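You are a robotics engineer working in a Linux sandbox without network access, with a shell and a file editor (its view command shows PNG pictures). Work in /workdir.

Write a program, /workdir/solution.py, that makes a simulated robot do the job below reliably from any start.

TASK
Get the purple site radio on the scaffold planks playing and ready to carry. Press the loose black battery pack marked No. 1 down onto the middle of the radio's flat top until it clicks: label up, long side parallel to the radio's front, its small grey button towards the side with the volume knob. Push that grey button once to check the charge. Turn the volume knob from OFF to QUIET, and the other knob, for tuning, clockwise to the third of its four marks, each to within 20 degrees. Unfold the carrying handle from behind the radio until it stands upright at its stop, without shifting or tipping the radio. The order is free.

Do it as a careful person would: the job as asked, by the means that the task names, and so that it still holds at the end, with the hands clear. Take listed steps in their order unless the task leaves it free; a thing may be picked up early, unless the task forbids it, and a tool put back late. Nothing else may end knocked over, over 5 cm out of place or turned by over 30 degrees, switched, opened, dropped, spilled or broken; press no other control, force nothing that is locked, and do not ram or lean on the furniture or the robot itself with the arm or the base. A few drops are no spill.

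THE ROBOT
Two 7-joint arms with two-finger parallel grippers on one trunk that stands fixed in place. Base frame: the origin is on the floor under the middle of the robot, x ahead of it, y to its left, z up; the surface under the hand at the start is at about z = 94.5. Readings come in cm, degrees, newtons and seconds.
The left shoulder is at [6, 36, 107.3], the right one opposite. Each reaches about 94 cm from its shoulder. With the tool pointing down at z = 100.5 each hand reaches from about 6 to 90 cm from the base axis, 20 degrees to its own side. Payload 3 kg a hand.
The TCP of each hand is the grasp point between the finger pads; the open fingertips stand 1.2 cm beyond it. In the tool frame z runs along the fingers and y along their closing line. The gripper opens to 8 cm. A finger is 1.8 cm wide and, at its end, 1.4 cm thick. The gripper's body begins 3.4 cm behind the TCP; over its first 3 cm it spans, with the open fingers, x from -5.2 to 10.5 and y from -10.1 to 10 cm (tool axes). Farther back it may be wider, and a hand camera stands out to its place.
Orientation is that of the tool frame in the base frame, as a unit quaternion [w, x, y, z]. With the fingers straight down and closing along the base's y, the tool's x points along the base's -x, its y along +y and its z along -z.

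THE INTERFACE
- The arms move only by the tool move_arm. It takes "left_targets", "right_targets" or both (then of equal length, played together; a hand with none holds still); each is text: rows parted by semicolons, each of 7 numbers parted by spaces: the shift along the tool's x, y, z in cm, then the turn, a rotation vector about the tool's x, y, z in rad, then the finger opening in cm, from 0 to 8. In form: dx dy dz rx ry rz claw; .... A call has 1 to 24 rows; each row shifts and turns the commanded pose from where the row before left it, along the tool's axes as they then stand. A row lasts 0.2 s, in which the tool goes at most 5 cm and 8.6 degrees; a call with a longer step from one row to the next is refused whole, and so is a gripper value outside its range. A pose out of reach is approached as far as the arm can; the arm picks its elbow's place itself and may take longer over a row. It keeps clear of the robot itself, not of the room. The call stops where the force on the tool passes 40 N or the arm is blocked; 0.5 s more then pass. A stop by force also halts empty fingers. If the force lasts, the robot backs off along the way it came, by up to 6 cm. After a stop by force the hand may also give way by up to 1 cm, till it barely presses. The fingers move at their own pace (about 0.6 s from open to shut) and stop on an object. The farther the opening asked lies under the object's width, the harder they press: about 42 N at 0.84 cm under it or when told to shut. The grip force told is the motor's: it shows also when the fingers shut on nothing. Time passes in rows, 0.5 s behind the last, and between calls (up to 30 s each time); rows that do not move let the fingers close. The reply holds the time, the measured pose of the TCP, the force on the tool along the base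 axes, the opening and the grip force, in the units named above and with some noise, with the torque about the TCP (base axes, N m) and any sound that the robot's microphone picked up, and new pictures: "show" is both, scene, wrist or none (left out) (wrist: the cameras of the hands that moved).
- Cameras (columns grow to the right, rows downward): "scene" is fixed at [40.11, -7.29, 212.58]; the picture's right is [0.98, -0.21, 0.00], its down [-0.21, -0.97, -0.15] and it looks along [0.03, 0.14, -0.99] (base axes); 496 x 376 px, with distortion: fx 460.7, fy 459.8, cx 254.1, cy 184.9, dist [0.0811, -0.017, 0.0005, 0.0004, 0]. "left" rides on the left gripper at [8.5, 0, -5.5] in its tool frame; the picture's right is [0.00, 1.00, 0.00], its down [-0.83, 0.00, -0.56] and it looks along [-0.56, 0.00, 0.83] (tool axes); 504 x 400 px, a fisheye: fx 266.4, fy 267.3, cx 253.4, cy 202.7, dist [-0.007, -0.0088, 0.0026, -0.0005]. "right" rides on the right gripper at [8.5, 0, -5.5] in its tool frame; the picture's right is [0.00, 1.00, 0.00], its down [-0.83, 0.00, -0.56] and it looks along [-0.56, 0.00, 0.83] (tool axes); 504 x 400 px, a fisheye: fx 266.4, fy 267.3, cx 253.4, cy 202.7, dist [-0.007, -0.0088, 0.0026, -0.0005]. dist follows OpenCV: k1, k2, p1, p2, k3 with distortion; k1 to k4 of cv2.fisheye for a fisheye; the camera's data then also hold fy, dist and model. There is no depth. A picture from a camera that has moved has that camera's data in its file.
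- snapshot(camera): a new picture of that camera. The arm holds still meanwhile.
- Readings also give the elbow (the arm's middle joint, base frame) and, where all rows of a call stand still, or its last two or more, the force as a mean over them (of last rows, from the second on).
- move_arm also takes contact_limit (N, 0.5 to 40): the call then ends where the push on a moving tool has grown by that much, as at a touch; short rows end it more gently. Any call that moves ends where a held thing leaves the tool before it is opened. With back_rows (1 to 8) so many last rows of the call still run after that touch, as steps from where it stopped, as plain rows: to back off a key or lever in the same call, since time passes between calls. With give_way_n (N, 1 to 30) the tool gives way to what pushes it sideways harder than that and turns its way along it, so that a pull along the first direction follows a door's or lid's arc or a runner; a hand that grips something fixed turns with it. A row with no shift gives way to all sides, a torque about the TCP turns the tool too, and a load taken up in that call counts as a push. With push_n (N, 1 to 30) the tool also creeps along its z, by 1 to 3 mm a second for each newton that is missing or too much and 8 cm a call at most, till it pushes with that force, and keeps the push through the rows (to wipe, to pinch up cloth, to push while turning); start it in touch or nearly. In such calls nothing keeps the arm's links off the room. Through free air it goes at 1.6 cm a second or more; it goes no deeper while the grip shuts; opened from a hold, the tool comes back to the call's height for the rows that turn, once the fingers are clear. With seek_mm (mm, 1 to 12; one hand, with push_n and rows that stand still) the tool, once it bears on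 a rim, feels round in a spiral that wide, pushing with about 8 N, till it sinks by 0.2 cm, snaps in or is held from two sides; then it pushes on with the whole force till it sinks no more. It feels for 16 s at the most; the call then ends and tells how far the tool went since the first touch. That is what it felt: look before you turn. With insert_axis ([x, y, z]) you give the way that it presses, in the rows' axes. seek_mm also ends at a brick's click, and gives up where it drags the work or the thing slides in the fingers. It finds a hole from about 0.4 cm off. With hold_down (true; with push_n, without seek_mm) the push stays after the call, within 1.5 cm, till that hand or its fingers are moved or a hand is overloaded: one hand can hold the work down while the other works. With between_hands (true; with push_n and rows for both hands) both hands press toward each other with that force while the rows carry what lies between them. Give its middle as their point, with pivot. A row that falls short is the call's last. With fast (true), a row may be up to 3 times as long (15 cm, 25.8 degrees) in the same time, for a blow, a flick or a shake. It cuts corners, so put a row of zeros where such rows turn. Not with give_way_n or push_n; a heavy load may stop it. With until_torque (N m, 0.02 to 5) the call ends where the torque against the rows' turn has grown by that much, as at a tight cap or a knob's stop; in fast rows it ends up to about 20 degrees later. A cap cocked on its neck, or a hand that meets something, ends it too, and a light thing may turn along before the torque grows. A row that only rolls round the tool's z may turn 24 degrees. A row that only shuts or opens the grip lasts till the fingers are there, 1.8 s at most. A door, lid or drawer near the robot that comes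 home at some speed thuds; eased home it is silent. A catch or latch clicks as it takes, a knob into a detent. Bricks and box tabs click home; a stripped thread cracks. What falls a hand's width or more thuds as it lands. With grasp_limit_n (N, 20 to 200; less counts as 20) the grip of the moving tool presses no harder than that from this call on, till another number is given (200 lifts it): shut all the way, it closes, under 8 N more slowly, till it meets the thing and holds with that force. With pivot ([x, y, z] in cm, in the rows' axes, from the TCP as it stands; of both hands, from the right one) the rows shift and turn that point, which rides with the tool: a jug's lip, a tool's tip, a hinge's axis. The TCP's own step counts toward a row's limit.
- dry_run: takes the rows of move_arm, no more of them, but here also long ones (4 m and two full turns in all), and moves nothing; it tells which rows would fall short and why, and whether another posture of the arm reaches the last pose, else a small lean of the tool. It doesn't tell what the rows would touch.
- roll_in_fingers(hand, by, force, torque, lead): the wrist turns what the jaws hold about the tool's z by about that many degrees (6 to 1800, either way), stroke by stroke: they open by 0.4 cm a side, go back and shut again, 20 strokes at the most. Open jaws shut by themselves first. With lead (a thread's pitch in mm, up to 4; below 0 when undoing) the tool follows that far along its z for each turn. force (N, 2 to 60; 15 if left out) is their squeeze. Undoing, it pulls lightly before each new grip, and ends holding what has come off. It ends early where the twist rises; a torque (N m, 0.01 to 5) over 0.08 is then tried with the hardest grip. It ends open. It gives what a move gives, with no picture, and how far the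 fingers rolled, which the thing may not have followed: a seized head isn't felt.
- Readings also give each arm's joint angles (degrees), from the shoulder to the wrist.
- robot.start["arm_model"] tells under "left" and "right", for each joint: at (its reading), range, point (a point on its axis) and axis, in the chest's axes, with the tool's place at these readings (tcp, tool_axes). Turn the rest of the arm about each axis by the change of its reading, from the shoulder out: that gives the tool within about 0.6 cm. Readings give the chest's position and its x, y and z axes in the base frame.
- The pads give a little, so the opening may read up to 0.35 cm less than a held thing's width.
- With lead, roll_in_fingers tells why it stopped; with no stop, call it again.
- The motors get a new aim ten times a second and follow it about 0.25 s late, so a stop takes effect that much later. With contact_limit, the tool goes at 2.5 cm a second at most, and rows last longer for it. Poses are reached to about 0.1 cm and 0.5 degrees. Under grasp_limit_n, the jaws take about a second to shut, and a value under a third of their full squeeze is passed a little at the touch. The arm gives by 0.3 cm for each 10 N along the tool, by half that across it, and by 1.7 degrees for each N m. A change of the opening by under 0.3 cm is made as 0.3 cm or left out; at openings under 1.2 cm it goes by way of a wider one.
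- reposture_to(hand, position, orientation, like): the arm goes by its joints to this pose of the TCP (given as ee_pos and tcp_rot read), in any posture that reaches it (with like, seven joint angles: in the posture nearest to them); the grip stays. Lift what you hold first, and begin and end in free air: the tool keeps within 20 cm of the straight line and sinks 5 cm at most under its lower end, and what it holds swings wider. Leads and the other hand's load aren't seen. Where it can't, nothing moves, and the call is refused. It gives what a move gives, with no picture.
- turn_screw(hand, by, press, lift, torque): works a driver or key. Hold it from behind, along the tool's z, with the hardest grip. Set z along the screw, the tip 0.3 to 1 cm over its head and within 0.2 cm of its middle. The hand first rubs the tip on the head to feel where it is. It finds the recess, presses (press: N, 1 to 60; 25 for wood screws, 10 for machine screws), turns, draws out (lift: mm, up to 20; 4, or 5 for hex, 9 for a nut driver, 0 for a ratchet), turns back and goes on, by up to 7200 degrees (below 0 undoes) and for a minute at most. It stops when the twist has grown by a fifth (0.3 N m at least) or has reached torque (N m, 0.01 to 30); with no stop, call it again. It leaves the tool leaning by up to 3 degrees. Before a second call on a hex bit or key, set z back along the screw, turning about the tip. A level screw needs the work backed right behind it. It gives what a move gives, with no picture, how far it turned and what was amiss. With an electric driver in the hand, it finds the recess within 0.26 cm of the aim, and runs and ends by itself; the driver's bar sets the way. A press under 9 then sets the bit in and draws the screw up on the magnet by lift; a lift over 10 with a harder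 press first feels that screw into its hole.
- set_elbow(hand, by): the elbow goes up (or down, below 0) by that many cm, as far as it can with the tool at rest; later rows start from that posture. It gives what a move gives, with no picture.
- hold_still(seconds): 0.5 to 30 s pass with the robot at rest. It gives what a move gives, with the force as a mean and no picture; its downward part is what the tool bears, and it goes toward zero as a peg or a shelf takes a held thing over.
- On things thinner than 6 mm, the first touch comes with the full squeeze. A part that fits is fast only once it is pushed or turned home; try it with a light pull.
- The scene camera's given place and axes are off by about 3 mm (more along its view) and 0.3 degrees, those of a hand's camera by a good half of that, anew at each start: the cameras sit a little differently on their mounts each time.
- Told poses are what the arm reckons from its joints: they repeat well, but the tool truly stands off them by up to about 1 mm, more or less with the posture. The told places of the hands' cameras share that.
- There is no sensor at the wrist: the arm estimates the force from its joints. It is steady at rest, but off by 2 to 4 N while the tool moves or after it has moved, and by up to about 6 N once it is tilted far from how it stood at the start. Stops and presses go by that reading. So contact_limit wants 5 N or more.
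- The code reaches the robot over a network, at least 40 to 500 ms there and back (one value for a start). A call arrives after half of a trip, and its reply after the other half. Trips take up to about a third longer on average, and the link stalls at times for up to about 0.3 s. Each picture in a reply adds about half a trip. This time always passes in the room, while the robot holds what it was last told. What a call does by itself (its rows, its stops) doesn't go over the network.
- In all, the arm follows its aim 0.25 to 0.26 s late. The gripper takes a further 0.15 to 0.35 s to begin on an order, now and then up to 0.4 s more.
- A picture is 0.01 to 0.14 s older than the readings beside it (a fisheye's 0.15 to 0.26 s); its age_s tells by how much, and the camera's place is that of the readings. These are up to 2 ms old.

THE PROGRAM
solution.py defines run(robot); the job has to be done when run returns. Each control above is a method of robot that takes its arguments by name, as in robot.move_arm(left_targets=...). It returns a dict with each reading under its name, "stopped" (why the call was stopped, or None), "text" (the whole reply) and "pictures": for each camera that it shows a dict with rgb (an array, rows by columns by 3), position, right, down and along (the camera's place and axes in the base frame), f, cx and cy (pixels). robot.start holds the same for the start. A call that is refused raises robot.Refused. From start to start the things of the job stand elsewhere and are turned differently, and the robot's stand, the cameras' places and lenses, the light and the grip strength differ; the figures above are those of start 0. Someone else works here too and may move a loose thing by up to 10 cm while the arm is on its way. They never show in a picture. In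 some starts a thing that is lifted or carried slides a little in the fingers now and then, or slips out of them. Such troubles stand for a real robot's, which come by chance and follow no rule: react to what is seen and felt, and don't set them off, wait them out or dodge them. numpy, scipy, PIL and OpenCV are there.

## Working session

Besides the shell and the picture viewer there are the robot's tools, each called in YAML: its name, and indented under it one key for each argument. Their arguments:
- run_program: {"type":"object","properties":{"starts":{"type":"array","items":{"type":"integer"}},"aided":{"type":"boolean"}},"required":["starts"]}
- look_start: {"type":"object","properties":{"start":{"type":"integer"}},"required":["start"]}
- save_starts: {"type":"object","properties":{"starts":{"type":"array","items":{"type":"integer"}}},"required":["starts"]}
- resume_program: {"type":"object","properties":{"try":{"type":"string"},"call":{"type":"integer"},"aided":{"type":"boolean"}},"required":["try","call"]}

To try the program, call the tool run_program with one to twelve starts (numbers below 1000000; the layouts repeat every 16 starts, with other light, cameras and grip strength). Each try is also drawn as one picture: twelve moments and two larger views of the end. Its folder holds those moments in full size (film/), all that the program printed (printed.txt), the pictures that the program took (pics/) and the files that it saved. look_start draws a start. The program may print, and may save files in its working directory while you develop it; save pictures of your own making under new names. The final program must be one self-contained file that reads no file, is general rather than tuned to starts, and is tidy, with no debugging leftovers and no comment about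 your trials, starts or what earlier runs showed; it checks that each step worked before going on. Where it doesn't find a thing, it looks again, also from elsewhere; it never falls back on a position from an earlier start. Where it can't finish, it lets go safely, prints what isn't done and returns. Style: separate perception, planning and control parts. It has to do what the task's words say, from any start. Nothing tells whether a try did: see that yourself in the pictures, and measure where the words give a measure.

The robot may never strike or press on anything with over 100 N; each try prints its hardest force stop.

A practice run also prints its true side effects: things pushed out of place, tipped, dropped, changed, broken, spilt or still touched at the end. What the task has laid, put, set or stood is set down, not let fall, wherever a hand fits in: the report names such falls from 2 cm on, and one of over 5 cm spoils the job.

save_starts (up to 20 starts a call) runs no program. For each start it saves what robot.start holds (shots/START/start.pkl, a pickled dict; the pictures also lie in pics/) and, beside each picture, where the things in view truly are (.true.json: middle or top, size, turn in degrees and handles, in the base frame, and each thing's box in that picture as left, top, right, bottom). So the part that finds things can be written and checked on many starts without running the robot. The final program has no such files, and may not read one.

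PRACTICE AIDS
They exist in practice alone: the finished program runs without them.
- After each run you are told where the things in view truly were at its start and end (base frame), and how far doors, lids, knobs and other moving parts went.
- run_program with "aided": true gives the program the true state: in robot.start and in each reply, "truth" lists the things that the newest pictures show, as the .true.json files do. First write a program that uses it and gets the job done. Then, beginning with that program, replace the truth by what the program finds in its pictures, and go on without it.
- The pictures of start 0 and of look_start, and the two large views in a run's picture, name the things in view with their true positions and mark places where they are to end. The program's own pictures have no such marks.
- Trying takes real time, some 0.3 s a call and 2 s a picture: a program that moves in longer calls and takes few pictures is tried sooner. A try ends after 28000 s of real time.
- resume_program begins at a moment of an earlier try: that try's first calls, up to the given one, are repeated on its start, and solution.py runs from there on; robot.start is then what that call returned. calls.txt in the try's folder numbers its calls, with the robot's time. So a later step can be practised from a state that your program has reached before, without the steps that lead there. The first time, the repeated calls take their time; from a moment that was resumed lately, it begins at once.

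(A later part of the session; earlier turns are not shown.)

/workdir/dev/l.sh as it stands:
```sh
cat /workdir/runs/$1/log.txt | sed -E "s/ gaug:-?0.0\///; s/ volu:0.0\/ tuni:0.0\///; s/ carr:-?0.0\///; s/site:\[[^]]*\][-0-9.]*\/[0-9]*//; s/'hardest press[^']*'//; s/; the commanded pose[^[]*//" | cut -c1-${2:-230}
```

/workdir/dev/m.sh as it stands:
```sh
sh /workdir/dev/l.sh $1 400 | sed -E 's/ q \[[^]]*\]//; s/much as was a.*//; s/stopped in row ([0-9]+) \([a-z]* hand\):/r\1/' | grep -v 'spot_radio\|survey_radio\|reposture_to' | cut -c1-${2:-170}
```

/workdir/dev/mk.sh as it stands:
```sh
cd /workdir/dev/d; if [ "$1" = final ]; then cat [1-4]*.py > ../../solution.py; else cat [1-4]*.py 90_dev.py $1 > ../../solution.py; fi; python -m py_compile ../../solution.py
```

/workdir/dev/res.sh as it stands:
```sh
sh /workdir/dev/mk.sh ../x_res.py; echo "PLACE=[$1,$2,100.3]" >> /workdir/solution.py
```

```bash
cd /workdir/dev; sh l.sh 047_start1026 420 | grep -n -B8 -A8 '^#28 ' | cut -c1-420; grep '^#28 ' ../runs/047_start1026/log.txt; echo; sh m.sh 047_start1028 200 | grep -B10 -A22 'slid in'
```

```text
25-    locate <[ 48.05  -8.05 100.32] -0.3>
26-#22 r 14  > 36.3 [48.05, -7.09, 134.13] F [0.7, 1.7, 3.6] w 8.01 g 0.1 q [79, -21, -42, 100, 6, 80, -53]  
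27-#23 r 14  > 39.6 [48.08, -7.24, 107.82] F [0.4, 2.1, -0.1] w 8.01 g 0.1 q [82, -19, -50, 136, 9, 44, -65]  
28-#24 r 3  > 40.8 [48.07, -6.97, 108.01] F [0.0, 0.4, 0.9] w 8.01 g 0.0 q [82, -19, -50, 136, 9, 44, -64]  
29-#26 snap 6 right see_pack 
30-    spot_pack 0.84 <[ 47.94  -7.96 100.32] -2.0>
31-    locate <[ 47.99  -7.87 100.26] -0.1>
32-#27 r 19 {'contact_limit': 6} > 46.5 [48.04, -6.91, 102.43] F [-0.9, 1.4, 3.0] w 6.99 g 0.0 q [86, -13, -55, 139, 18, 37, -72]  
33:#28 r 12 {'contact_limit': 6} > 48.6 [48.04, -6.93, 101.81] F [0.9, 0.9, 0.6] w 6.99 g 0.0 q [87, -12, -56, 140, 19, 36, -74] stopped in row 8 (right hand): the force on the tool passed its limit at 40 N (t 
34-#29 r 4 {'push_n': 11} > 49.9 [48.13, -6.86, 101.8] F [1.7, -2.1, 10.1] w 6.99 g 0.0 q [87, -12, -56, 140, 19, 36, -74]  
35-#30 r 7 {'push_n': 11} > 51.9 [48.19, -8.56, 101.79] F [-1.6, 8.9, 22.3] w 6.99 g 0.1 q [85, -14, -56, 141, 18, 36, -74]  
36-#31 r 5  > 53.5 [48.07, -8.76, 107.0] F [0.0, 1.4, 0.1] w 6.99 g 0.1 q [78, -20, -49, 138, 10, 43, -67]  
37-#32 r 20  > 58.0 [51.99, -10.31, 134.16] F [1.4, 0.1, 0.8] w 6.99 g 0.1 q [57, -8, -23, 90, -9, 90, 34]  
38-#33 r 11  > 60.8 [51.76, -10.23, 112.19] F [-0.6, 1.1, 3.1] w 8.01 g 0.0 q [57, -11, -25, 125, -12, 58, 38]  
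39-#34 r 3  > 62.0 [51.92, -10.17, 112.24] F [0.0, 1.3, 2.7] w 8.01 g 0.1 q [57, -11, -25, 124, -12, 58, 38]  
40-#36 snap 7 right see_pack 
41-    spot_pack 0.83 <[ 48.24  -9.17 100.26] 0.0>
#28 r 12 {'contact_limit': 6} > 48.6 [48.04, -6.93, 101.81] F [0.9, 0.9, 0.6] w 6.99 g 0.0 q [87, -12, -56, 140, 19, 36, -74] stopped in row 8 (right hand): the force on the tool passed its limit at 40 N (t 

#61 snap 10 left see_pack 
    spot_pack 0.67 <[ 55.9   -3.89 126.44] 0.0>
    locate <[ 55.95  -3.88 126.41] -0.4>
    follow <[ 57.86   0.99 120.74] -0.3>
#62 l 2  > 116.9 [56.0, -3.89, 128.67] F [-0.7, -2.7, 0.2] w 8.01 g 0.1  
#63 l 14 {'contact_limit': 8} > 120.4 [55.98, -3.84, 124.8] F [1.6, -1.0, -0.4] w 8.01 g 0.0  
#64 l 1 {'grasp_limit_n': 200} > 122.2 [55.98, -3.82, 124.83] F [1.1, -0.6, 0.1] w 7.21 g 43.5  
#65 l 19  > 126.7 [55.48, 0.97, 127.02] F [0.7, -1.7, 1.2] w 7.24 g 38.9  
#66 l 1  > 127.6 [55.53, 0.97, 127.01] F [-2.3, 0.0, 4.8] w 7.22 g 37.4  
#67 l 24 {'contact_limit': 6} > 128.7 [55.51, 0.97, 127.0] F [-3.3, 0.5, 1.2] w 7.22 g 37.3 r2 CONTACT 
TROUBLE the pack has slid in the fingers
#68 l 23 {'contact_limit': 6} > 130.4 [55.53, 0.97, 127.0] F [-2.0, -0.2, -0.1] w 7.22 g 37.6 r5 CONTACT 
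#69 l 4 {'push_n': 12} > 131.9 [55.39, 0.96, 127.0] F [0.2, -2.2, 10.4] w 7.21 g 37.3  
#70 l 3  > 133.2 [55.39, 0.96, 126.99] F [-3.1, -1.1, 11.7] w 7.21 g 37.5  
#71 l 2  > 134.3 [55.45, 0.97, 126.98] F [0.0, -0.6, 3.9] w 7.21 g 37.4  
#72 l 3  > 135.6 [55.42, 0.96, 126.96] F [0.4, 0.5, 4.3] w 7.21 g 37.2  
#73 l 1  > 137.3 [55.41, 0.96, 126.95] F [0.4, 0.1, -0.4] w 8.01 g 0.0  
#74 l 5  > 138.9 [55.51, 0.91, 131.25] F [1.0, -1.8, -0.2] w 8.01 g 0.2  
#75 l 3  > 140.2 [55.58, 0.92, 134.33] F [-0.2, -0.2, -1.0] w 8.01 g 0.1  
#76 l 14  > 143.9 [24.0, 42.02, 140.01] F [1.6, -1.6, -1.2] w 8.01 g 0.0  
#79 snap 11 scene search_pictures 
#80 l 14  > 150.8 [58.2, 1.09, 134.13] F [-0.3, 0.3, 0.0] w 8.01 g 0.1  
    locate <[ 57.62   0.97 120.72] -0.1>
#83 l 14  > 155.8 [57.64, 1.01, 134.16] F [-1.1, 0.5, -0.9] w 8.01 g 0.0  
    locate <[ 57.58   0.98 120.72] -0.2>
#86 l 14  > 160.9 [23.95, 42.0, 140.07] F [1.1, -1.6, -0.7] w 8.01 g 0.1  
#89 snap 14 scene search_pictures 
    spot_pack 0.72 <[ 60.15   2.65 100.3 ] -92.0>
    spot_pack 0.84 <[ 55.33   1.48 126.52] -90.0>
    spot_pack 0.43 <[ 54.78   1.38 101.7 ] -90.0>
    spot_pack 0.28 <[ 32.62   4.18 100.8 ] 84.0>
#90 l 14  > 168.3 [55.28, 1.46, 134.39] F [-0.3, -0.6, 0.1] w 8.01 g 0.1  
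#92 snap 15 left see_pack 
```

```bash
cd /workdir/dev; sh m.sh 047_start1028 200 | grep -A60 '^#92 snap' | head -70; grep -n heard ../runs/047_start1028/log.txt | cut -c1-260
```

```text
#92 snap 15 left see_pack 
    spot_pack 0.72 <[ 55.38   1.37 126.52] -92.0>
    locate <[ 55.26   1.38 126.5 ] -88.9>
    follow <[ 57.53   0.99 120.73] -0.1>
#93 l 14  > 173.4 [55.29, 1.38, 134.06] F [0.3, 0.2, -0.1] w 8.01 g 0.0  
#94 l 1  > 174.3 [55.28, 1.36, 134.25] F [0.4, 0.7, -1.5] w 8.01 g 0.1  
#95 l 3  > 175.6 [55.26, 1.37, 134.18] F [-0.6, -0.2, -1.1] w 8.01 g 0.0  
#97 snap 16 left see_pack 
    spot_pack 0.83 <[ 55.42   1.38 126.5 ] -88.0>
    locate <[ 55.46   1.41 126.48] -88.9>
    follow <[ 57.6    0.96 120.72] -0.2>
#98 l 2  > 178.4 [55.43, 1.39, 128.83] F [1.0, -1.3, -0.3] w 8.01 g 0.1  
#99 l 14 {'contact_limit': 8} > 181.9 [55.46, 1.4, 124.75] F [1.1, -1.9, -1.4] w 8.01 g 0.1  
#100 l 1 {'grasp_limit_n': 200} > 183.7 [55.38, 1.39, 124.74] F [0.9, -0.7, -1.2] w 7.21 g 44.2  
#101 l 5  > 185.4 [55.11, 0.99, 126.79] F [0.7, 0.2, -7.7] w 7.21 g 43.5  
#102 l 1  > 186.3 [55.11, 1.0, 126.79] F [0.7, 0.2, -7.7] w 7.21 g 43.7  
#103 l 24 {'contact_limit': 6} > 191.0 [55.1, 0.94, 124.85] F [1.5, -1.1, -4.8] w 7.21 g 44.2 r20 CONTACT 
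#104 l 15 {'push_n': 30} > 194.7 [54.91, 0.96, 124.75] F [-2.5, 1.9, 23.6] w 7.21 g 43.9  
#105 l 5  > 196.4 [55.36, 0.94, 125.07] F [1.4, 0.5, -4.8] w 7.21 g 44.5  
#106 l 4  > 197.9 [55.05, 0.96, 126.78] F [0.3, -2.7, -6.9] w 7.21 g 43.5  
#107 l 24 {'contact_limit': 6} > 202.5 [55.07, 0.94, 124.85] F [0.6, -0.5, -5.8] w 7.21 g 44.4 r20 CONTACT 
#108 l 15 {'push_n': 30, 'seek_mm': 8} > 209.6 [55.04, 1.06, 124.74] F [1.4, -2.0, -2.8] w 7.21 g 43.5 r15 it sank and bears again, or is held from two side ['the left tool went since the first touch:
#109 l 3  > 210.9 [55.04, 1.06, 124.74] F [1.5, -1.5, -5.4] w 7.21 g 43.5  
#110 l 1  > 212.2 [55.04, 1.06, 124.73] F [1.3, -1.0, 0.4] w 8.01 g 0.1  
#111 l 5  > 213.9 [54.98, 1.05, 128.74] F [-0.4, -1.0, -0.4] w 8.01 g 0.0  
#112 l 4  > 215.4 [55.16, 1.0, 133.81] F [0.1, -0.6, -0.9] w 8.01 g 0.0  
#114 snap 17 left see_pack 
    spot_pack 0.81 <[ 55.02   0.98 126.51] -90.0>
    locate <[ 55.03   1.02 126.48] -89.5>
    follow <[ 57.57   0.95 120.7 ] -0.2>
#115 l 14  > 220.6 [24.08, 42.05, 139.99] F [-0.3, -0.9, -2.1] w 8.01 g 0.0  
#118 snap 18 scene search_pictures 
#119 l 14  > 227.6 [58.44, 1.25, 134.27] F [1.1, -2.5, -0.3] w 8.01 g 0.0  
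    locate <[ 57.49   0.96 120.76] -0.1>
#122 l 14  > 232.6 [57.49, 1.02, 134.23] F [0.2, 0.1, -1.5] w 8.01 g 0.1  
    locate <[ 57.46   0.94 120.75] -0.2>
#125 l 3  > 235.4 [55.08, 0.97, 133.91] F [0.7, -1.3, -0.9] w 8.01 g 0.0  
#127 snap 21 left see_pack 
    spot_pack 0.81 <[ 55.04   1.05 126.55] -90.0>
    locate <[ 55.04   1.07 126.5 ] -89.6>
    follow <[ 57.56   0.97 120.71] -0.3>
#128 l 1 {'grasp_limit_n': 20} > 241.9 [55.09, 0.98, 133.92] F [0.7, -1.3, -0.7] w 0.03 g 0.1  
#129 l 3  > 243.2 [55.03, 3.09, 128.92] F [0.0, -2.0, -0.5] w 0.03 g 0.0  
#130 l 12 {'contact_limit': 9} > 246.1 [55.02, 3.09, 128.33] F [1.4, -1.7, 3.3] w 0.03 g 0.9 r11 CONTACT 
#131 l 6  > 248.0 [55.0, 3.11, 133.27] F [1.0, -1.0, 0.0] w 0.03 g 0.1  
#133 snap 22 left check_charge 
    lamps_lit True
#134 l 14  > 253.1 [24.05, 41.95, 140.2] F [0.1, -0.6, -0.3] w 0.03 g 0.1  
#137 snap 23 scene search_pictures 
#138 l 14  > 260.9 [58.15, 1.06, 134.07] F [0.0, -1.1, 1.9] w 8.01 g 0.1  
    locate <[ 57.53   0.99 120.73] -0.0>
#141 l 14  > 265.9 [57.6, 1.0, 134.09] F [0.9, -1.7, -0.3] w 8.01 g 0.1  
    locate <[ 57.52   0.97 120.73] -0.1>
#144 l 14  > 271.1 [23.94, 42.01, 140.0] F [0.2, -0.8, -0.7] w 8.01 g 0.0  
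#146 r 13  > 276.7 [27.0, -31.01, 137.11] F [-1.6, 0.3, 0.0] w 3.03 g 0.0  
#147 r 13  > 279.9 [29.99, -20.0, 134.24] F [1.5, -0.4, 0.0] w 3.03 g 0.2  
#148 r 12  > 283.1 [42.04, 0.92, 127.71] F [3.5, 5.2, -4.9] w 3.03 g 0.1  
#149 r 7  > 285.3 [42.05, 1.03, 108.07] F [4.0, 6.7, -5.8] w 3.03 g 0.0  
#151 snap 26 right see_front 
    follow <[ 57.51   0.94 120.7 ] -0.2>
    pointer_angle -90.36
130:#108 l 15 {'push_n': 30, 'seek_mm': 8} > 209.6 [55.04, 1.06, 124.74] F [1.4, -2.0, -2.8] w 7.21 g 43.5 q [35, 8, 0, 83, 0, 88, -54] stopped in row 15 (left hand): it sank and bears again, or is held from two side ['the left tool went since the first touch:
157:#130 l 12 {'contact_limit': 9} > 246.1 [55.02, 3.09, 128.33] F [1.4, -1.7, 3.3] w 0.03 g 0.9 q [35, 8, -2, 77, 0, 95, -56] stopped in row 11 (left hand): CONTACT much as was a ['heard: click']
185:#156 r 15  > 299.2 [46.53, 6.03, 108.07] F [1.1, 6.6, -3.4] w 0.88 g 28.1 q [106, 1, -47, 134, -105, 61, -44]  ['heard: click']
```

```bash
cd /workdir/dev; grep '^#10[3-9] ' ../runs/047_start1028/log.txt; sed -n 100,112p ../runs/047_start1028/calls.txt | cut -c1-300; ls ../runs/047_start1028
```

```text
#103 l 24 {'contact_limit': 6} > 191.0 [55.1, 0.94, 124.85] F [1.5, -1.1, -4.8] w 7.21 g 44.2 q [36, 9, 0, 81, 0, 90, -54] stopped in row 20 (left hand): CONTACT much as was a 
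#104 l 15 {'push_n': 30} > 194.7 [54.91, 0.96, 124.75] F [-2.5, 1.9, 23.6] w 7.21 g 43.9 q [36, 9, 0, 81, 0, 90, -54]  
#105 l 5  > 196.4 [55.36, 0.94, 125.07] F [1.4, 0.5, -4.8] w 7.21 g 44.5 q [36, 9, 0, 80, -1, 90, -54]  
#106 l 4  > 197.9 [55.05, 0.96, 126.78] F [0.3, -2.7, -6.9] w 7.21 g 43.5 q [36, 10, 0, 77, 0, 93, -54]  
#107 l 24 {'contact_limit': 6} > 202.5 [55.07, 0.94, 124.85] F [0.6, -0.5, -5.8] w 7.21 g 44.4 q [35, 9, 0, 81, 1, 90, -55] stopped in row 20 (left hand): CONTACT much as was a 
#108 l 15 {'push_n': 30, 'seek_mm': 8} > 209.6 [55.04, 1.06, 124.74] F [1.4, -2.0, -2.8] w 7.21 g 43.5 q [35, 8, 0, 83, 0, 88, -54] stopped in row 15 (left hand): it sank and bears again, or is held from two side ['the left tool went since the first touch: [-0.01, 0.09, -0.08]', 'heard: snap']
#109 l 3  > 210.9 [55.04, 1.06, 124.74] F [1.5, -1.5, -5.4] w 7.21 g 43.5 q [35, 8, 0, 83, 0, 88, -54]  
100 183.7 s move_arm
101 185.4 s move_arm
102 186.3 s move_arm
103 191.0 s move_arm
104 194.7 s move_arm
105 196.4 s move_arm
106 197.9 s move_arm
107 202.5 s move_arm
108 209.6 s move_arm
109 210.9 s move_arm
110 212.2 s move_arm
111 213.9 s move_arm
112 215.4 s move_arm
00_searchpictures_scene.pkl
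01_surveyradio_left.pkl
02_surveyradio_left.pkl
03_searchpictures_scene.pkl
04_seepack_right.pkl
05_seepack_right.pkl
06_seepack_right.pkl
07_seepack_right.pkl
08_searchpictures_scene.pkl
09_seepack_left.pkl
10_seepack_left.pkl
11_searchpictures_scene.pkl
12_surveyradio_left.pkl
13_surveyradio_left.pkl
14_searchpictures_scene.pkl
15_seepack_left.pkl
16_seepack_left.pkl
17_seepack_left.pkl
18_searchpictures_scene.pkl
19_surveyradio_left.pkl
20_surveyradio_left.pkl
21_seepack_left.pkl
22_checkcharge_left.pkl
23_searchpictures_scene.pkl
24_surveyradio_left.pkl
25_surveyradio_left.pkl
26_seefront_right.pkl
27_seefront_right.pkl
28_seefront_right.pkl
29_searchpictures_scene.pkl
30_surveyradio_left.pkl
31_surveyradio_left.pkl
32_raisehandle_left.pkl
33_raisehandle_left.pkl
calls.txt
film
film.png
log.txt
pics
printed.txt
solution.py
```

View /workdir/runs/047_start1028/film.png

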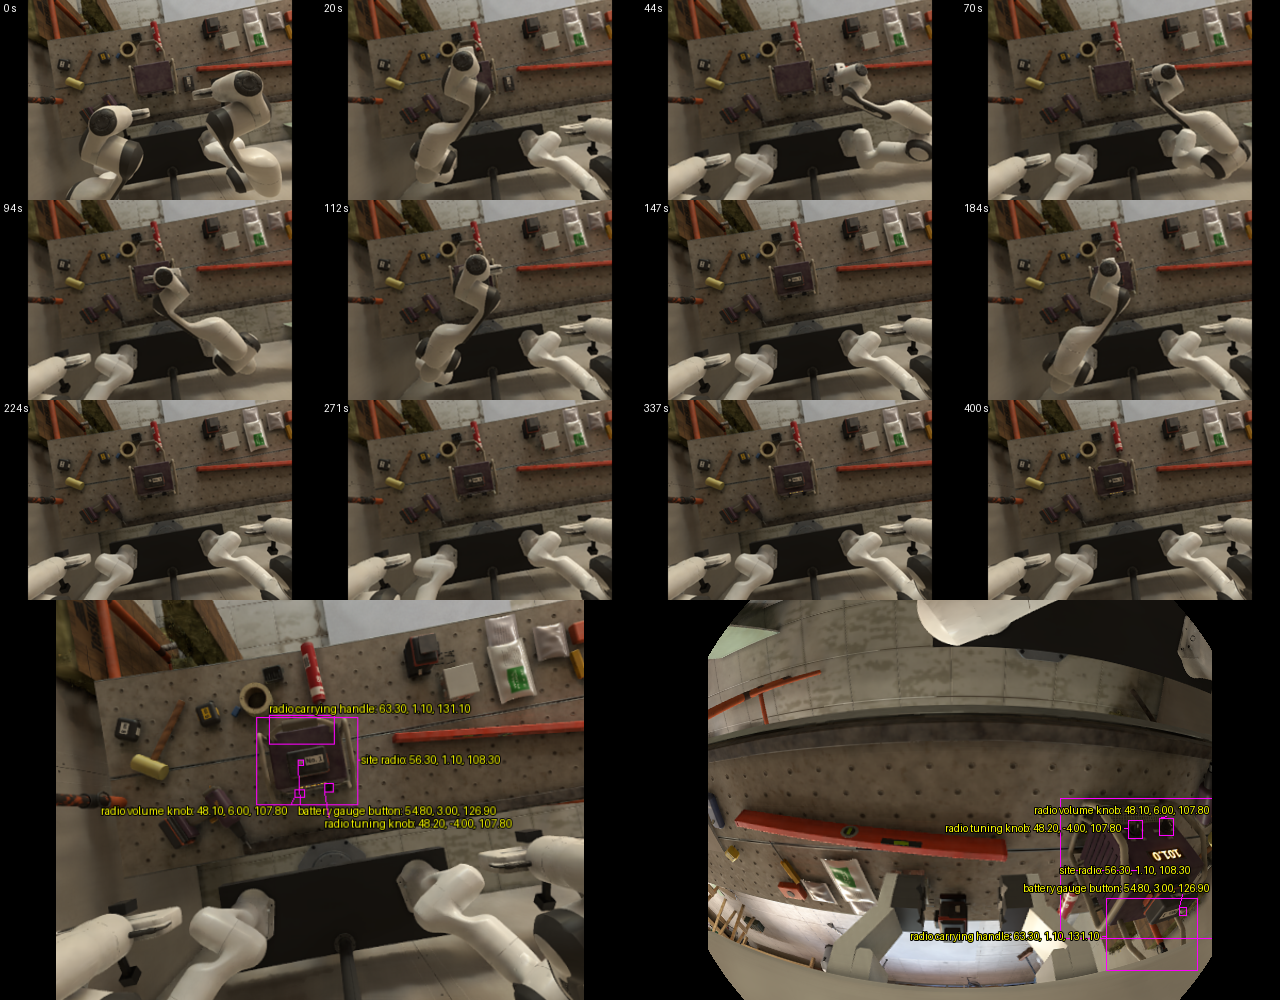

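```bash
cd /workdir/runs; for d in 046_* 047_*; do echo "$d clicks: $(grep 'heard.*click' $d/log.txt | awk '{print $2 ":" ($0 ~ /contact_limit/ ? "btn" : "knob")}' | tr '\n' ' ') thuds: $(grep -c 'heard.*thud' $d/log.txt) shows: $(grep -c label_shows $d/log.txt) trouble: $(grep -c TROUBLE $d/log.txt)"; done; cd ../dev; cat x_res.py; sh m.sh 047_start1025 200 | grep -B3 -A14 'left the tool' | head -60
```

```text
046_start1009 clicks: l:btn r:knob  thuds: 0 shows: 0 trouble: 2
046_start1010 clicks: r:knob r:knob r:knob l:btn r:knob  thuds: 3 shows: 0 trouble: 6
046_start1011 clicks: l:btn r:knob  thuds: 0 shows: 0 trouble: 0
046_start1012 clicks:  thuds: 0 shows: 0 trouble: 20
046_start1013 clicks: l:btn r:knob  thuds: 0 shows: 0 trouble: 0
046_start1014 clicks: l:btn r:knob  thuds: 0 shows: 0 trouble: 0
046_start1015 clicks: l:btn r:knob  thuds: 0 shows: 0 trouble: 0
046_start1016 clicks: l:btn l:knob  thuds: 0 shows: 0 trouble: 0
046_start1017 clicks: l:btn r:knob  thuds: 0 shows: 0 trouble: 0
046_start1018 clicks: l:btn r:knob  thuds: 0 shows: 0 trouble: 0
047_start1019 clicks: l:btn r:knob  thuds: 0 shows: 0 trouble: 0
047_start1020 clicks: l:btn r:knob  thuds: 0 shows: 0 trouble: 0
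047_start1021 clicks: l:btn r:knob  thuds: 0 shows: 0 trouble: 0
047_start1022 clicks: l:btn r:knob  thuds: 0 shows: 0 trouble: 0
047_start1023 clicks: l:btn r:knob  thuds: 0 shows: 0 trouble: 0
047_start1024 clicks: l:btn r:knob  thuds: 0 shows: 0 trouble: 0
047_start1025 clicks: r:knob l:btn r:knob  thuds: 1 shows: 0 trouble: 2
047_start1026 clicks: l:btn r:knob  thuds: 0 shows: 0 trouble: 0
047_start1027 clicks: l:btn r:knob  thuds: 0 shows: 0 trouble: 0
047_start1028 clicks: l:btn r:knob  thuds: 0 shows: 0 trouble: 1
047_start1029 clicks: l:btn r:knob  thuds: 0 shows: 0 trouble: 0
047_start1030 clicks: l:btn r:knob  thuds: 0 shows: 0 trouble: 0

def run(robot):
    if 'arm_model' not in robot.start:
        robot.start['arm_model'] = {h: {'point': [[6, 36 * s, 0]]} for h, s in (('left', 1), ('right', -1))}
    job = Job(Proxy(robot))
    job.withdraw(); job.survey_radio()
    job.pack_place = Pose(PLACE)
    print(job.attempt(job.fit_pack, 2)); job.withdraw()
#54 r 14 {'contact_limit': 8} > 110.8 [47.98, -9.36, 98.59] F [0.1, -1.6, 3.6] w 8.0 g 0.0  
#55 r 1 {'grasp_limit_n': 200} > 112.6 [47.98, -9.37, 98.6] F [2.2, -1.0, 2.5] w 7.2 g 24.9  
#56 r 3  > 113.9 [47.94, -9.46, 101.61] F [0.4, -1.6, -6.8] w 7.2 g 24.8  
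#57 r 19  > 115.7 [47.86, -9.47, 115.73] F [-0.2, -2.8, 1.0] w 2.2 g 0.0 r5 the held thing left the tool['heard: click, thud']
TROUBLE the right hand did not get where it was sent (r5 the held thing left the tool
TROUBLE the pack is not in the fingers
#58 r 1  > 117.1 [47.86, -9.47, 115.75] F [-1.2, -0.2, 0.4] w 3.0 g 0.1  
#59 r 4  > 118.6 [47.31, -9.48, 118.74] F [0.2, -1.8, -0.1] w 3.0 g 0.2  
#60 r 14  > 122.3 [24.01, -42.03, 139.93] F [0.4, 0.0, -0.3] w 3.0 g 0.1  
#63 snap 10 scene search_pictures 
#64 l 12  > 128.9 [55.06, 15.64, 134.23] F [1.2, 1.3, -0.9] w 8.0 g 0.0  
    locate <[ 53.73  15.89 120.74] -0.1>
#67 l 14  > 134.2 [53.75, 15.95, 134.25] F [1.2, 1.4, -0.8] w 8.0 g 0.1  
    locate <[ 53.72  15.9  120.71] -0.1>
#70 l 14  > 139.6 [24.01, 41.93, 139.93] F [-0.2, 1.9, 0.3] w 8.0 g 0.0  
#73 snap 13 scene search_pictures 
    spot_pack 0.86 <[ 48.5  -9.4 100.3] 0.0>
    spot_pack 0.43 <[ 50.19  26.44 126.51] 12.0>
    spot_pack 0.35 <[ 55.68   6.77 101.7 ] 0.0>
```

```bash
cd /workdir/dev; sh res.sh 48 -13; tail -12 ../solution.py; sed -n 55,64p ../runs/026_start220/calls.txt
```

```text
    if 'arm_model' not in robot.start:
        robot.start['arm_model'] = {h: {'point': [[6, 36 * s, 0]]} for h, s in (('left', 1), ('right', -1))}
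    _run(Proxy(robot))

def run(robot):
    if 'arm_model' not in robot.start:
        robot.start['arm_model'] = {h: {'point': [[6, 36 * s, 0]]} for h, s in (('left', 1), ('right', -1))}
    job = Job(Proxy(robot))
    job.withdraw(); job.survey_radio()
    job.pack_place = Pose(PLACE)
    print(job.attempt(job.fit_pack, 2)); job.withdraw()
PLACE=[48,-13,100.3]
55 104.3 s move_arm
56 105.6 s hold_still
57 105.8 s snapshot
58 109.5 s move_arm
59 110.8 s hold_still
60 111.0 s snapshot
61 112.6 s move_arm
62 113.9 s hold_still
63 114.2 s snapshot
```

resume_program:
  try: "026_start220"
  call: 61

```text
start 220: the program ran to its end; ended at 502 s after 198 calls; force stops 0; side effects: none; picture: runs/048_start220/film.png
truly, at the start (base frame, cm): site radio middle [53.0, 11.0, 108.3], turned -90.0 degrees; battery gauge button middle [46.0, -13.0, 100.7], slid to -0.0 (shut 0.0, open 0.3); radio volume knob middle [44.9, 16.0, 108.0], turned to 0.0 degrees (shut 0.0, open 180.0); radio tuning knob middle [44.9, 6.0, 108.0], turned to 0.0 degrees (shut 0.0, open 210.0); radio carrying handle middle [72.6, 11.0, 118.8], turned to -0.0 degrees (shut 0.0, open 90.0)
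truly, at the end (base frame, cm): site radio middle [52.9, 11.0, 108.3], turned -90.0 degrees; battery gauge button middle [51.7, 13.0, 127.0], slid to -0.0 (shut 0.0, open 0.3); radio volume knob middle [44.8, 16.0, 108.0], turned to 0.0 degrees (shut 0.0, open 180.0); radio tuning knob middle [44.8, 6.0, 108.0], turned to 0.0 degrees (shut 0.0, open 210.0); radio carrying handle middle [72.5, 11.0, 118.9], turned to -0.0 degrees (shut 0.0, open 90.0); screw gun bit middle [28.2, 37.8, 98.2], turned to -0.2 degrees (shut 0.0, open 360.0); battery pack middle [51.8, 11.0, 123.6], turned -90.0 degrees
truly, parts that move: battery gauge button slides from 0 (shut) to 3 (open) mm: -0 at the start, -0 to 3 on the way, -0 at the end; radio volume knob turns from 0 (shut) to 180 (open) degrees: 0 at the start, 0 to 0 on the way, 0 at the end; radio tuning knob turns from 0 (shut) to 210 (open) degrees: 0 at the start, 0 to 0 on the way, 0 at the end; radio carrying handle turns from 0 (shut) to 90 (open) degrees: -0 at the start, -0 to -0 on the way, -0 at the end; screw gun bit turns from 0 (shut) to 360 (open) degrees: -0.2 at the start, -0.2 to -0.2 on the way, -0.2 at the end; screw gun trigger slides from 0 (shut) to 8 (open) mm: -0 at the start, -0 to -0 on the way, -0 at the end; laser pendulum switch turns from 0 (shut) to 60 (open) degrees: -0 at the start, -0 to -0 on the way, -0 at the end
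None
```

```bash
cd /workdir/dev; sh m.sh 048_start220 170 | grep 'TROUBLE\|heard\|shows\|snap\|push_n\|spot_pack\|left the' | cut -c1-150 | head -120
```

```text
#3 snap 0 scene search_pictures 
#13 snap 3 scene search_pictures 
#23 snap 6 scene search_pictures 
    spot_pack 0.58 <[ 23.85  28.99 100.3 ] -94.0>
    spot_pack 0.43 <[ 58.01  22.54 126.52] 6.0>
    spot_pack 0.33 <[ 55.9   2.  101.7] 0.0>
    spot_pack 0.66 <[ 50.5  -22.25 100.8 ] -2.0>
#26 snap 7 right see_pack 
    spot_pack 0.72 <[ 51.2  -21.47 100.8 ] -96.0>
#29 snap 8 right see_pack 
    spot_pack 0.78 <[ 50.83 -21.35 100.8 ] -98.0>
#34 snap 9 right see_pack 
    spot_pack 0.73 <[ 51.07 -21.4  100.8 ] 84.0>
#41 snap 10 right see_pack 
    spot_pack 0.84 <[ 51.03 -21.64 100.8 ] -96.0>
#44 r 4 {'push_n': 11} > 192.0 [51.15, -21.58, 102.12] F [-2.4, -2.1, 10.4] w 4.02 g 0.2  
#45 r 9 {'push_n': 11} > 194.5 [48.51, -20.79, 102.34] F [5.3, -4.3, 9.2] w 4.1 g 3.5  
#51 snap 11 right see_pack 
    spot_pack 0.73 <[ 48.57 -20.78 100.8 ] 78.0>
#59 snap 12 right see_pack 
    spot_pack 0.84 <[ 48.92 -21.1  100.8 ] -96.0>
#62 r 4 {'push_n': 11} > 228.7 [48.99, -21.02, 102.12] F [-3.2, -5.2, 10.5] w 4.04 g 1.6  
#63 r 9 {'push_n': 11} > 231.2 [46.48, -20.09, 102.34] F [4.6, -5.0, 9.5] w 4.1 g 3.0  
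#69 snap 13 right see_pack 
    spot_pack 0.77 <[ 46.69 -20.17 100.8 ] 82.0>
#77 r 4 {'push_n': 12} > 262.6 [45.13, -19.68, 99.2] F [-2.4, -2.0, 4.4] w 7.22 g 29.0  
#85 snap 14 right see_pack 
    spot_pack 0.76 <[ 45.36 -20.23 100.8 ] -176.0>
#89 r 4 {'push_n': 18} > 288.2 [45.37, -16.96, 101.92] F [1.3, 2.9, 15.8] w 4.04 g 0.7  
#90 r 8 {'push_n': 18} > 290.6 [45.32, -14.7, 101.87] F [8.5, -3.2, 16.2] w 3.85 g 0.1  
#97 snap 15 scene search_pictures 
    spot_pack 0.55 <[ 86.15   2.85 100.3 ] -178.0>
    spot_pack 0.43 <[ 58.01  22.54 126.52] 4.0>
    spot_pack 0.72 <[ 44.31 -14.36 101.7 ] 4.0>
    spot_pack 0.51 <[ 60.49   3.55 100.8 ] -94.0>
#100 snap 16 right see_pack 
    spot_pack 0.74 <[ 44.81 -14.61 101.7 ] -176.0>
#103 snap 17 right see_pack 
    spot_pack 0.76 <[ 44.5  -14.75 101.7 ] -176.0>
#108 snap 18 right see_pack 
    spot_pack 0.80 <[ 44.7  -14.74 101.7 ] -176.0>
#116 r 4 {'push_n': 12} > 341.8 [45.18, -19.69, 100.04] F [1.1, -0.5, 2.6] w 5.8 g 28.5  
#124 snap 19 right see_pack 
    spot_pack 0.68 <[ 45.27 -19.43 101.7 ] -180.0>
#126 snap 20 right tip_over 
    label_shows True
#130 r 4 {'push_n': 18} > 368.6 [45.36, -17.29, 102.92] F [-3.5, -4.0, 19.4] w 4.03 g 0.7  
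#131 r 8 {'push_n': 18} > 370.9 [45.35, -14.52, 102.89] F [-3.5, 1.3, 16.8] w 4.03 g 0.8  
#137 snap 21 scene search_pictures 
    spot_pack 0.87 <[ 44.75 -15.35 100.3 ] -180.0>
    spot_pack 0.43 <[ 58.11  22.55 126.52] 6.0>
    spot_pack 0.34 <[ 44.53 -15.5  101.7 ] -176.0>
    spot_pack 0.51 <[ 60.49   3.55 100.8 ] -94.0>
#140 snap 22 right see_pack 
    spot_pack 0.87 <[ 45.35 -15.5  100.3 ] -180.0>
#143 snap 23 right see_pack 
    spot_pack 0.84 <[ 45.22 -15.68 100.33] -180.0>
#148 snap 24 right see_pack 
    spot_pack 0.78 <[ 45.42 -15.6  100.36] -180.0>
#156 r 4 {'push_n': 12} > 423.0 [52.32, 6.04, 124.89] F [1.2, 2.9, 3.4] w 7.2 g 29.0  
#169 snap 25 scene search_pictures 
    spot_pack 0.70 <[ 52.25   8.15 100.3 ] -180.0>
    spot_pack 0.88 <[ 51.77   6.33 126.52] -180.0>
    spot_pack 0.45 <[ 52.65   3.4  101.7 ] 0.0>
    spot_pack 0.57 <[ 50.43 -21.91 100.8 ] -6.0>
#172 snap 26 left see_pack 
    spot_pack 0.65 <[ 52.07   6.07 126.52] -178.0>
#178 snap 27 left see_pack 
    spot_pack 0.87 <[ 52.11   6.05 126.5 ] -180.0>
#186 l 15 {'push_n': 30} > 482.4 [51.56, 11.03, 124.89] F [-1.0, -0.5, 24.0] w 7.2 g 29.6  ['heard: snap']
#196 snap 28 left see_pack 
    spot_pack 0.82 <[ 51.73  10.99 126.53] -90.0>
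```

```bash
cd /workdir/dev; rm -rf d_v3; cp -r d d_v3; sh mk.sh final; cd ..; wc -l solution.py; awk 'length>125' solution.py | wc -l; awk '{ if (length>m) m=length } END {print m}' solution.py; grep -n 'print\|open(\|pickle\|truth\|TODO\|start [0-9]\|debug' solution.py; grep -n '#' solution.py | grep -v '=====\|-----' ; python - <<'E'
import ast,collections,re
src=open('/workdir/solution.py').read(); t=ast.parse(src)
words=collections.Counter(re.findall(r'[A-Za-z_]\w*',src))
defs=set()
for n in ast.walk(t):
    if isinstance(n,(ast.FunctionDef,ast.ClassDef)): defs.add(n.name)
    if isinstance(n,ast.Name) and isinstance(n.ctx,ast.Store): defs.add(n.id)
    if isinstance(n,ast.Attribute) and isinstance(n.ctx,ast.Store): defs.add(n.attr)
print([d for d in defs if words[d]<2])
for f in ast.walk(t):
    if isinstance(f,ast.FunctionDef):
        st={n.id for n in ast.walk(f) if isinstance(n,ast.Name) and isinstance(n.ctx,ast.Store)}|{a.arg for a in f.args.args}
        ld={n.id for n in ast.walk(f) if isinstance(n,ast.Name) and isinstance(n.ctx,ast.Load)}
        u=[x for x in st-ld if not x.startswith('_') and x!='self']
        if u: print(f.name,u)
import builtins
top={n.id for n in ast.walk(t) if isinstance(n,ast.Name) and isinstance(n.ctx,ast.Store)}|defs|{a.arg for n in ast.walk(t) if isinstance(n,ast.arguments) for a in n.args+([n.vararg] if n.vararg else [])+([n.kwarg] if n.kwarg else [])+n.kwonlyargs}|{'np','cv2','itertools','namedtuple','gaussian_filter1d','Rotation','error'}|set(dir(builtins))
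print('undefined',{n.id for n in ast.walk(t) if isinstance(n,ast.Name) and isinstance(n.ctx,ast.Load)}-top)
E
```

```text
1035 solution.py
2
129
1035:            print(f"Not done: {what}: {trouble}")
16:# Geometry and the measures of the things
82:# The pack, in its own frame: origin in the middle of its top, x from the button towards the label.
84:Face = namedtuple("Face", "width height least_score")  # height when it lies on top; the score of a match to believe
86:LABEL = (-0.5, 4.53, 1.12)  # near end, far end, half width
90:# The radio, in its own frame: origin in the middle of its top, x to its back, y to the volume knob's side.
94:FRAME = (-12.4, 23.5, 13.6)  # front, back (with the folded handle), half width
97:BEZEL = (5.36, -6.7, -2.74)  # half width, lower and upper edge
101:KNOBS = {"volume": (5.0, -90, 0), "tuning": (-5.0, -105, 35)}  # y, first mark, mark asked for (clockwise from upright)
104:HANDLE_TUBES = (((3.0, 8.6), (8.6, 8.6), TUBE_RADIUS),  # from and to (distance from the hinge, y), radius
110:# Perception
201:    pattern = (inset > 0) - 0.35 * (inset > 2.4)  # the middle counts less, as the pack may lie there
284:    MODELS = {"radio": (radio_edges, "purple", 0.035, 0.45),  # edges, channel, least rise, share that has to agree
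416:# Planning
428:CLEAR_Z = RADIO_TOP_Z + 13.5  # a hand passes over the radio with the pack on it
430:FINGERTIP = 1.4  # beyond the TCP
431:GRASP_DEPTH = 1.7  # of the TCP under the pack's top
533:# Control
544:    PARK_JOINTS = [40, -57, -16, 107, -17, 127, 20]  # shoulder turned aside, which leaves the other arm most room
839:        arm.move(arm.pose.shifted(3.7 * way - 1.8 * UP))  # in one row, which swings it past its balance
1016:            for angle in np.arange(89, 98):  # past upright, as the radio rocks forward a little under the raised handle
['__matmul__', 'run']
undefined set()
```

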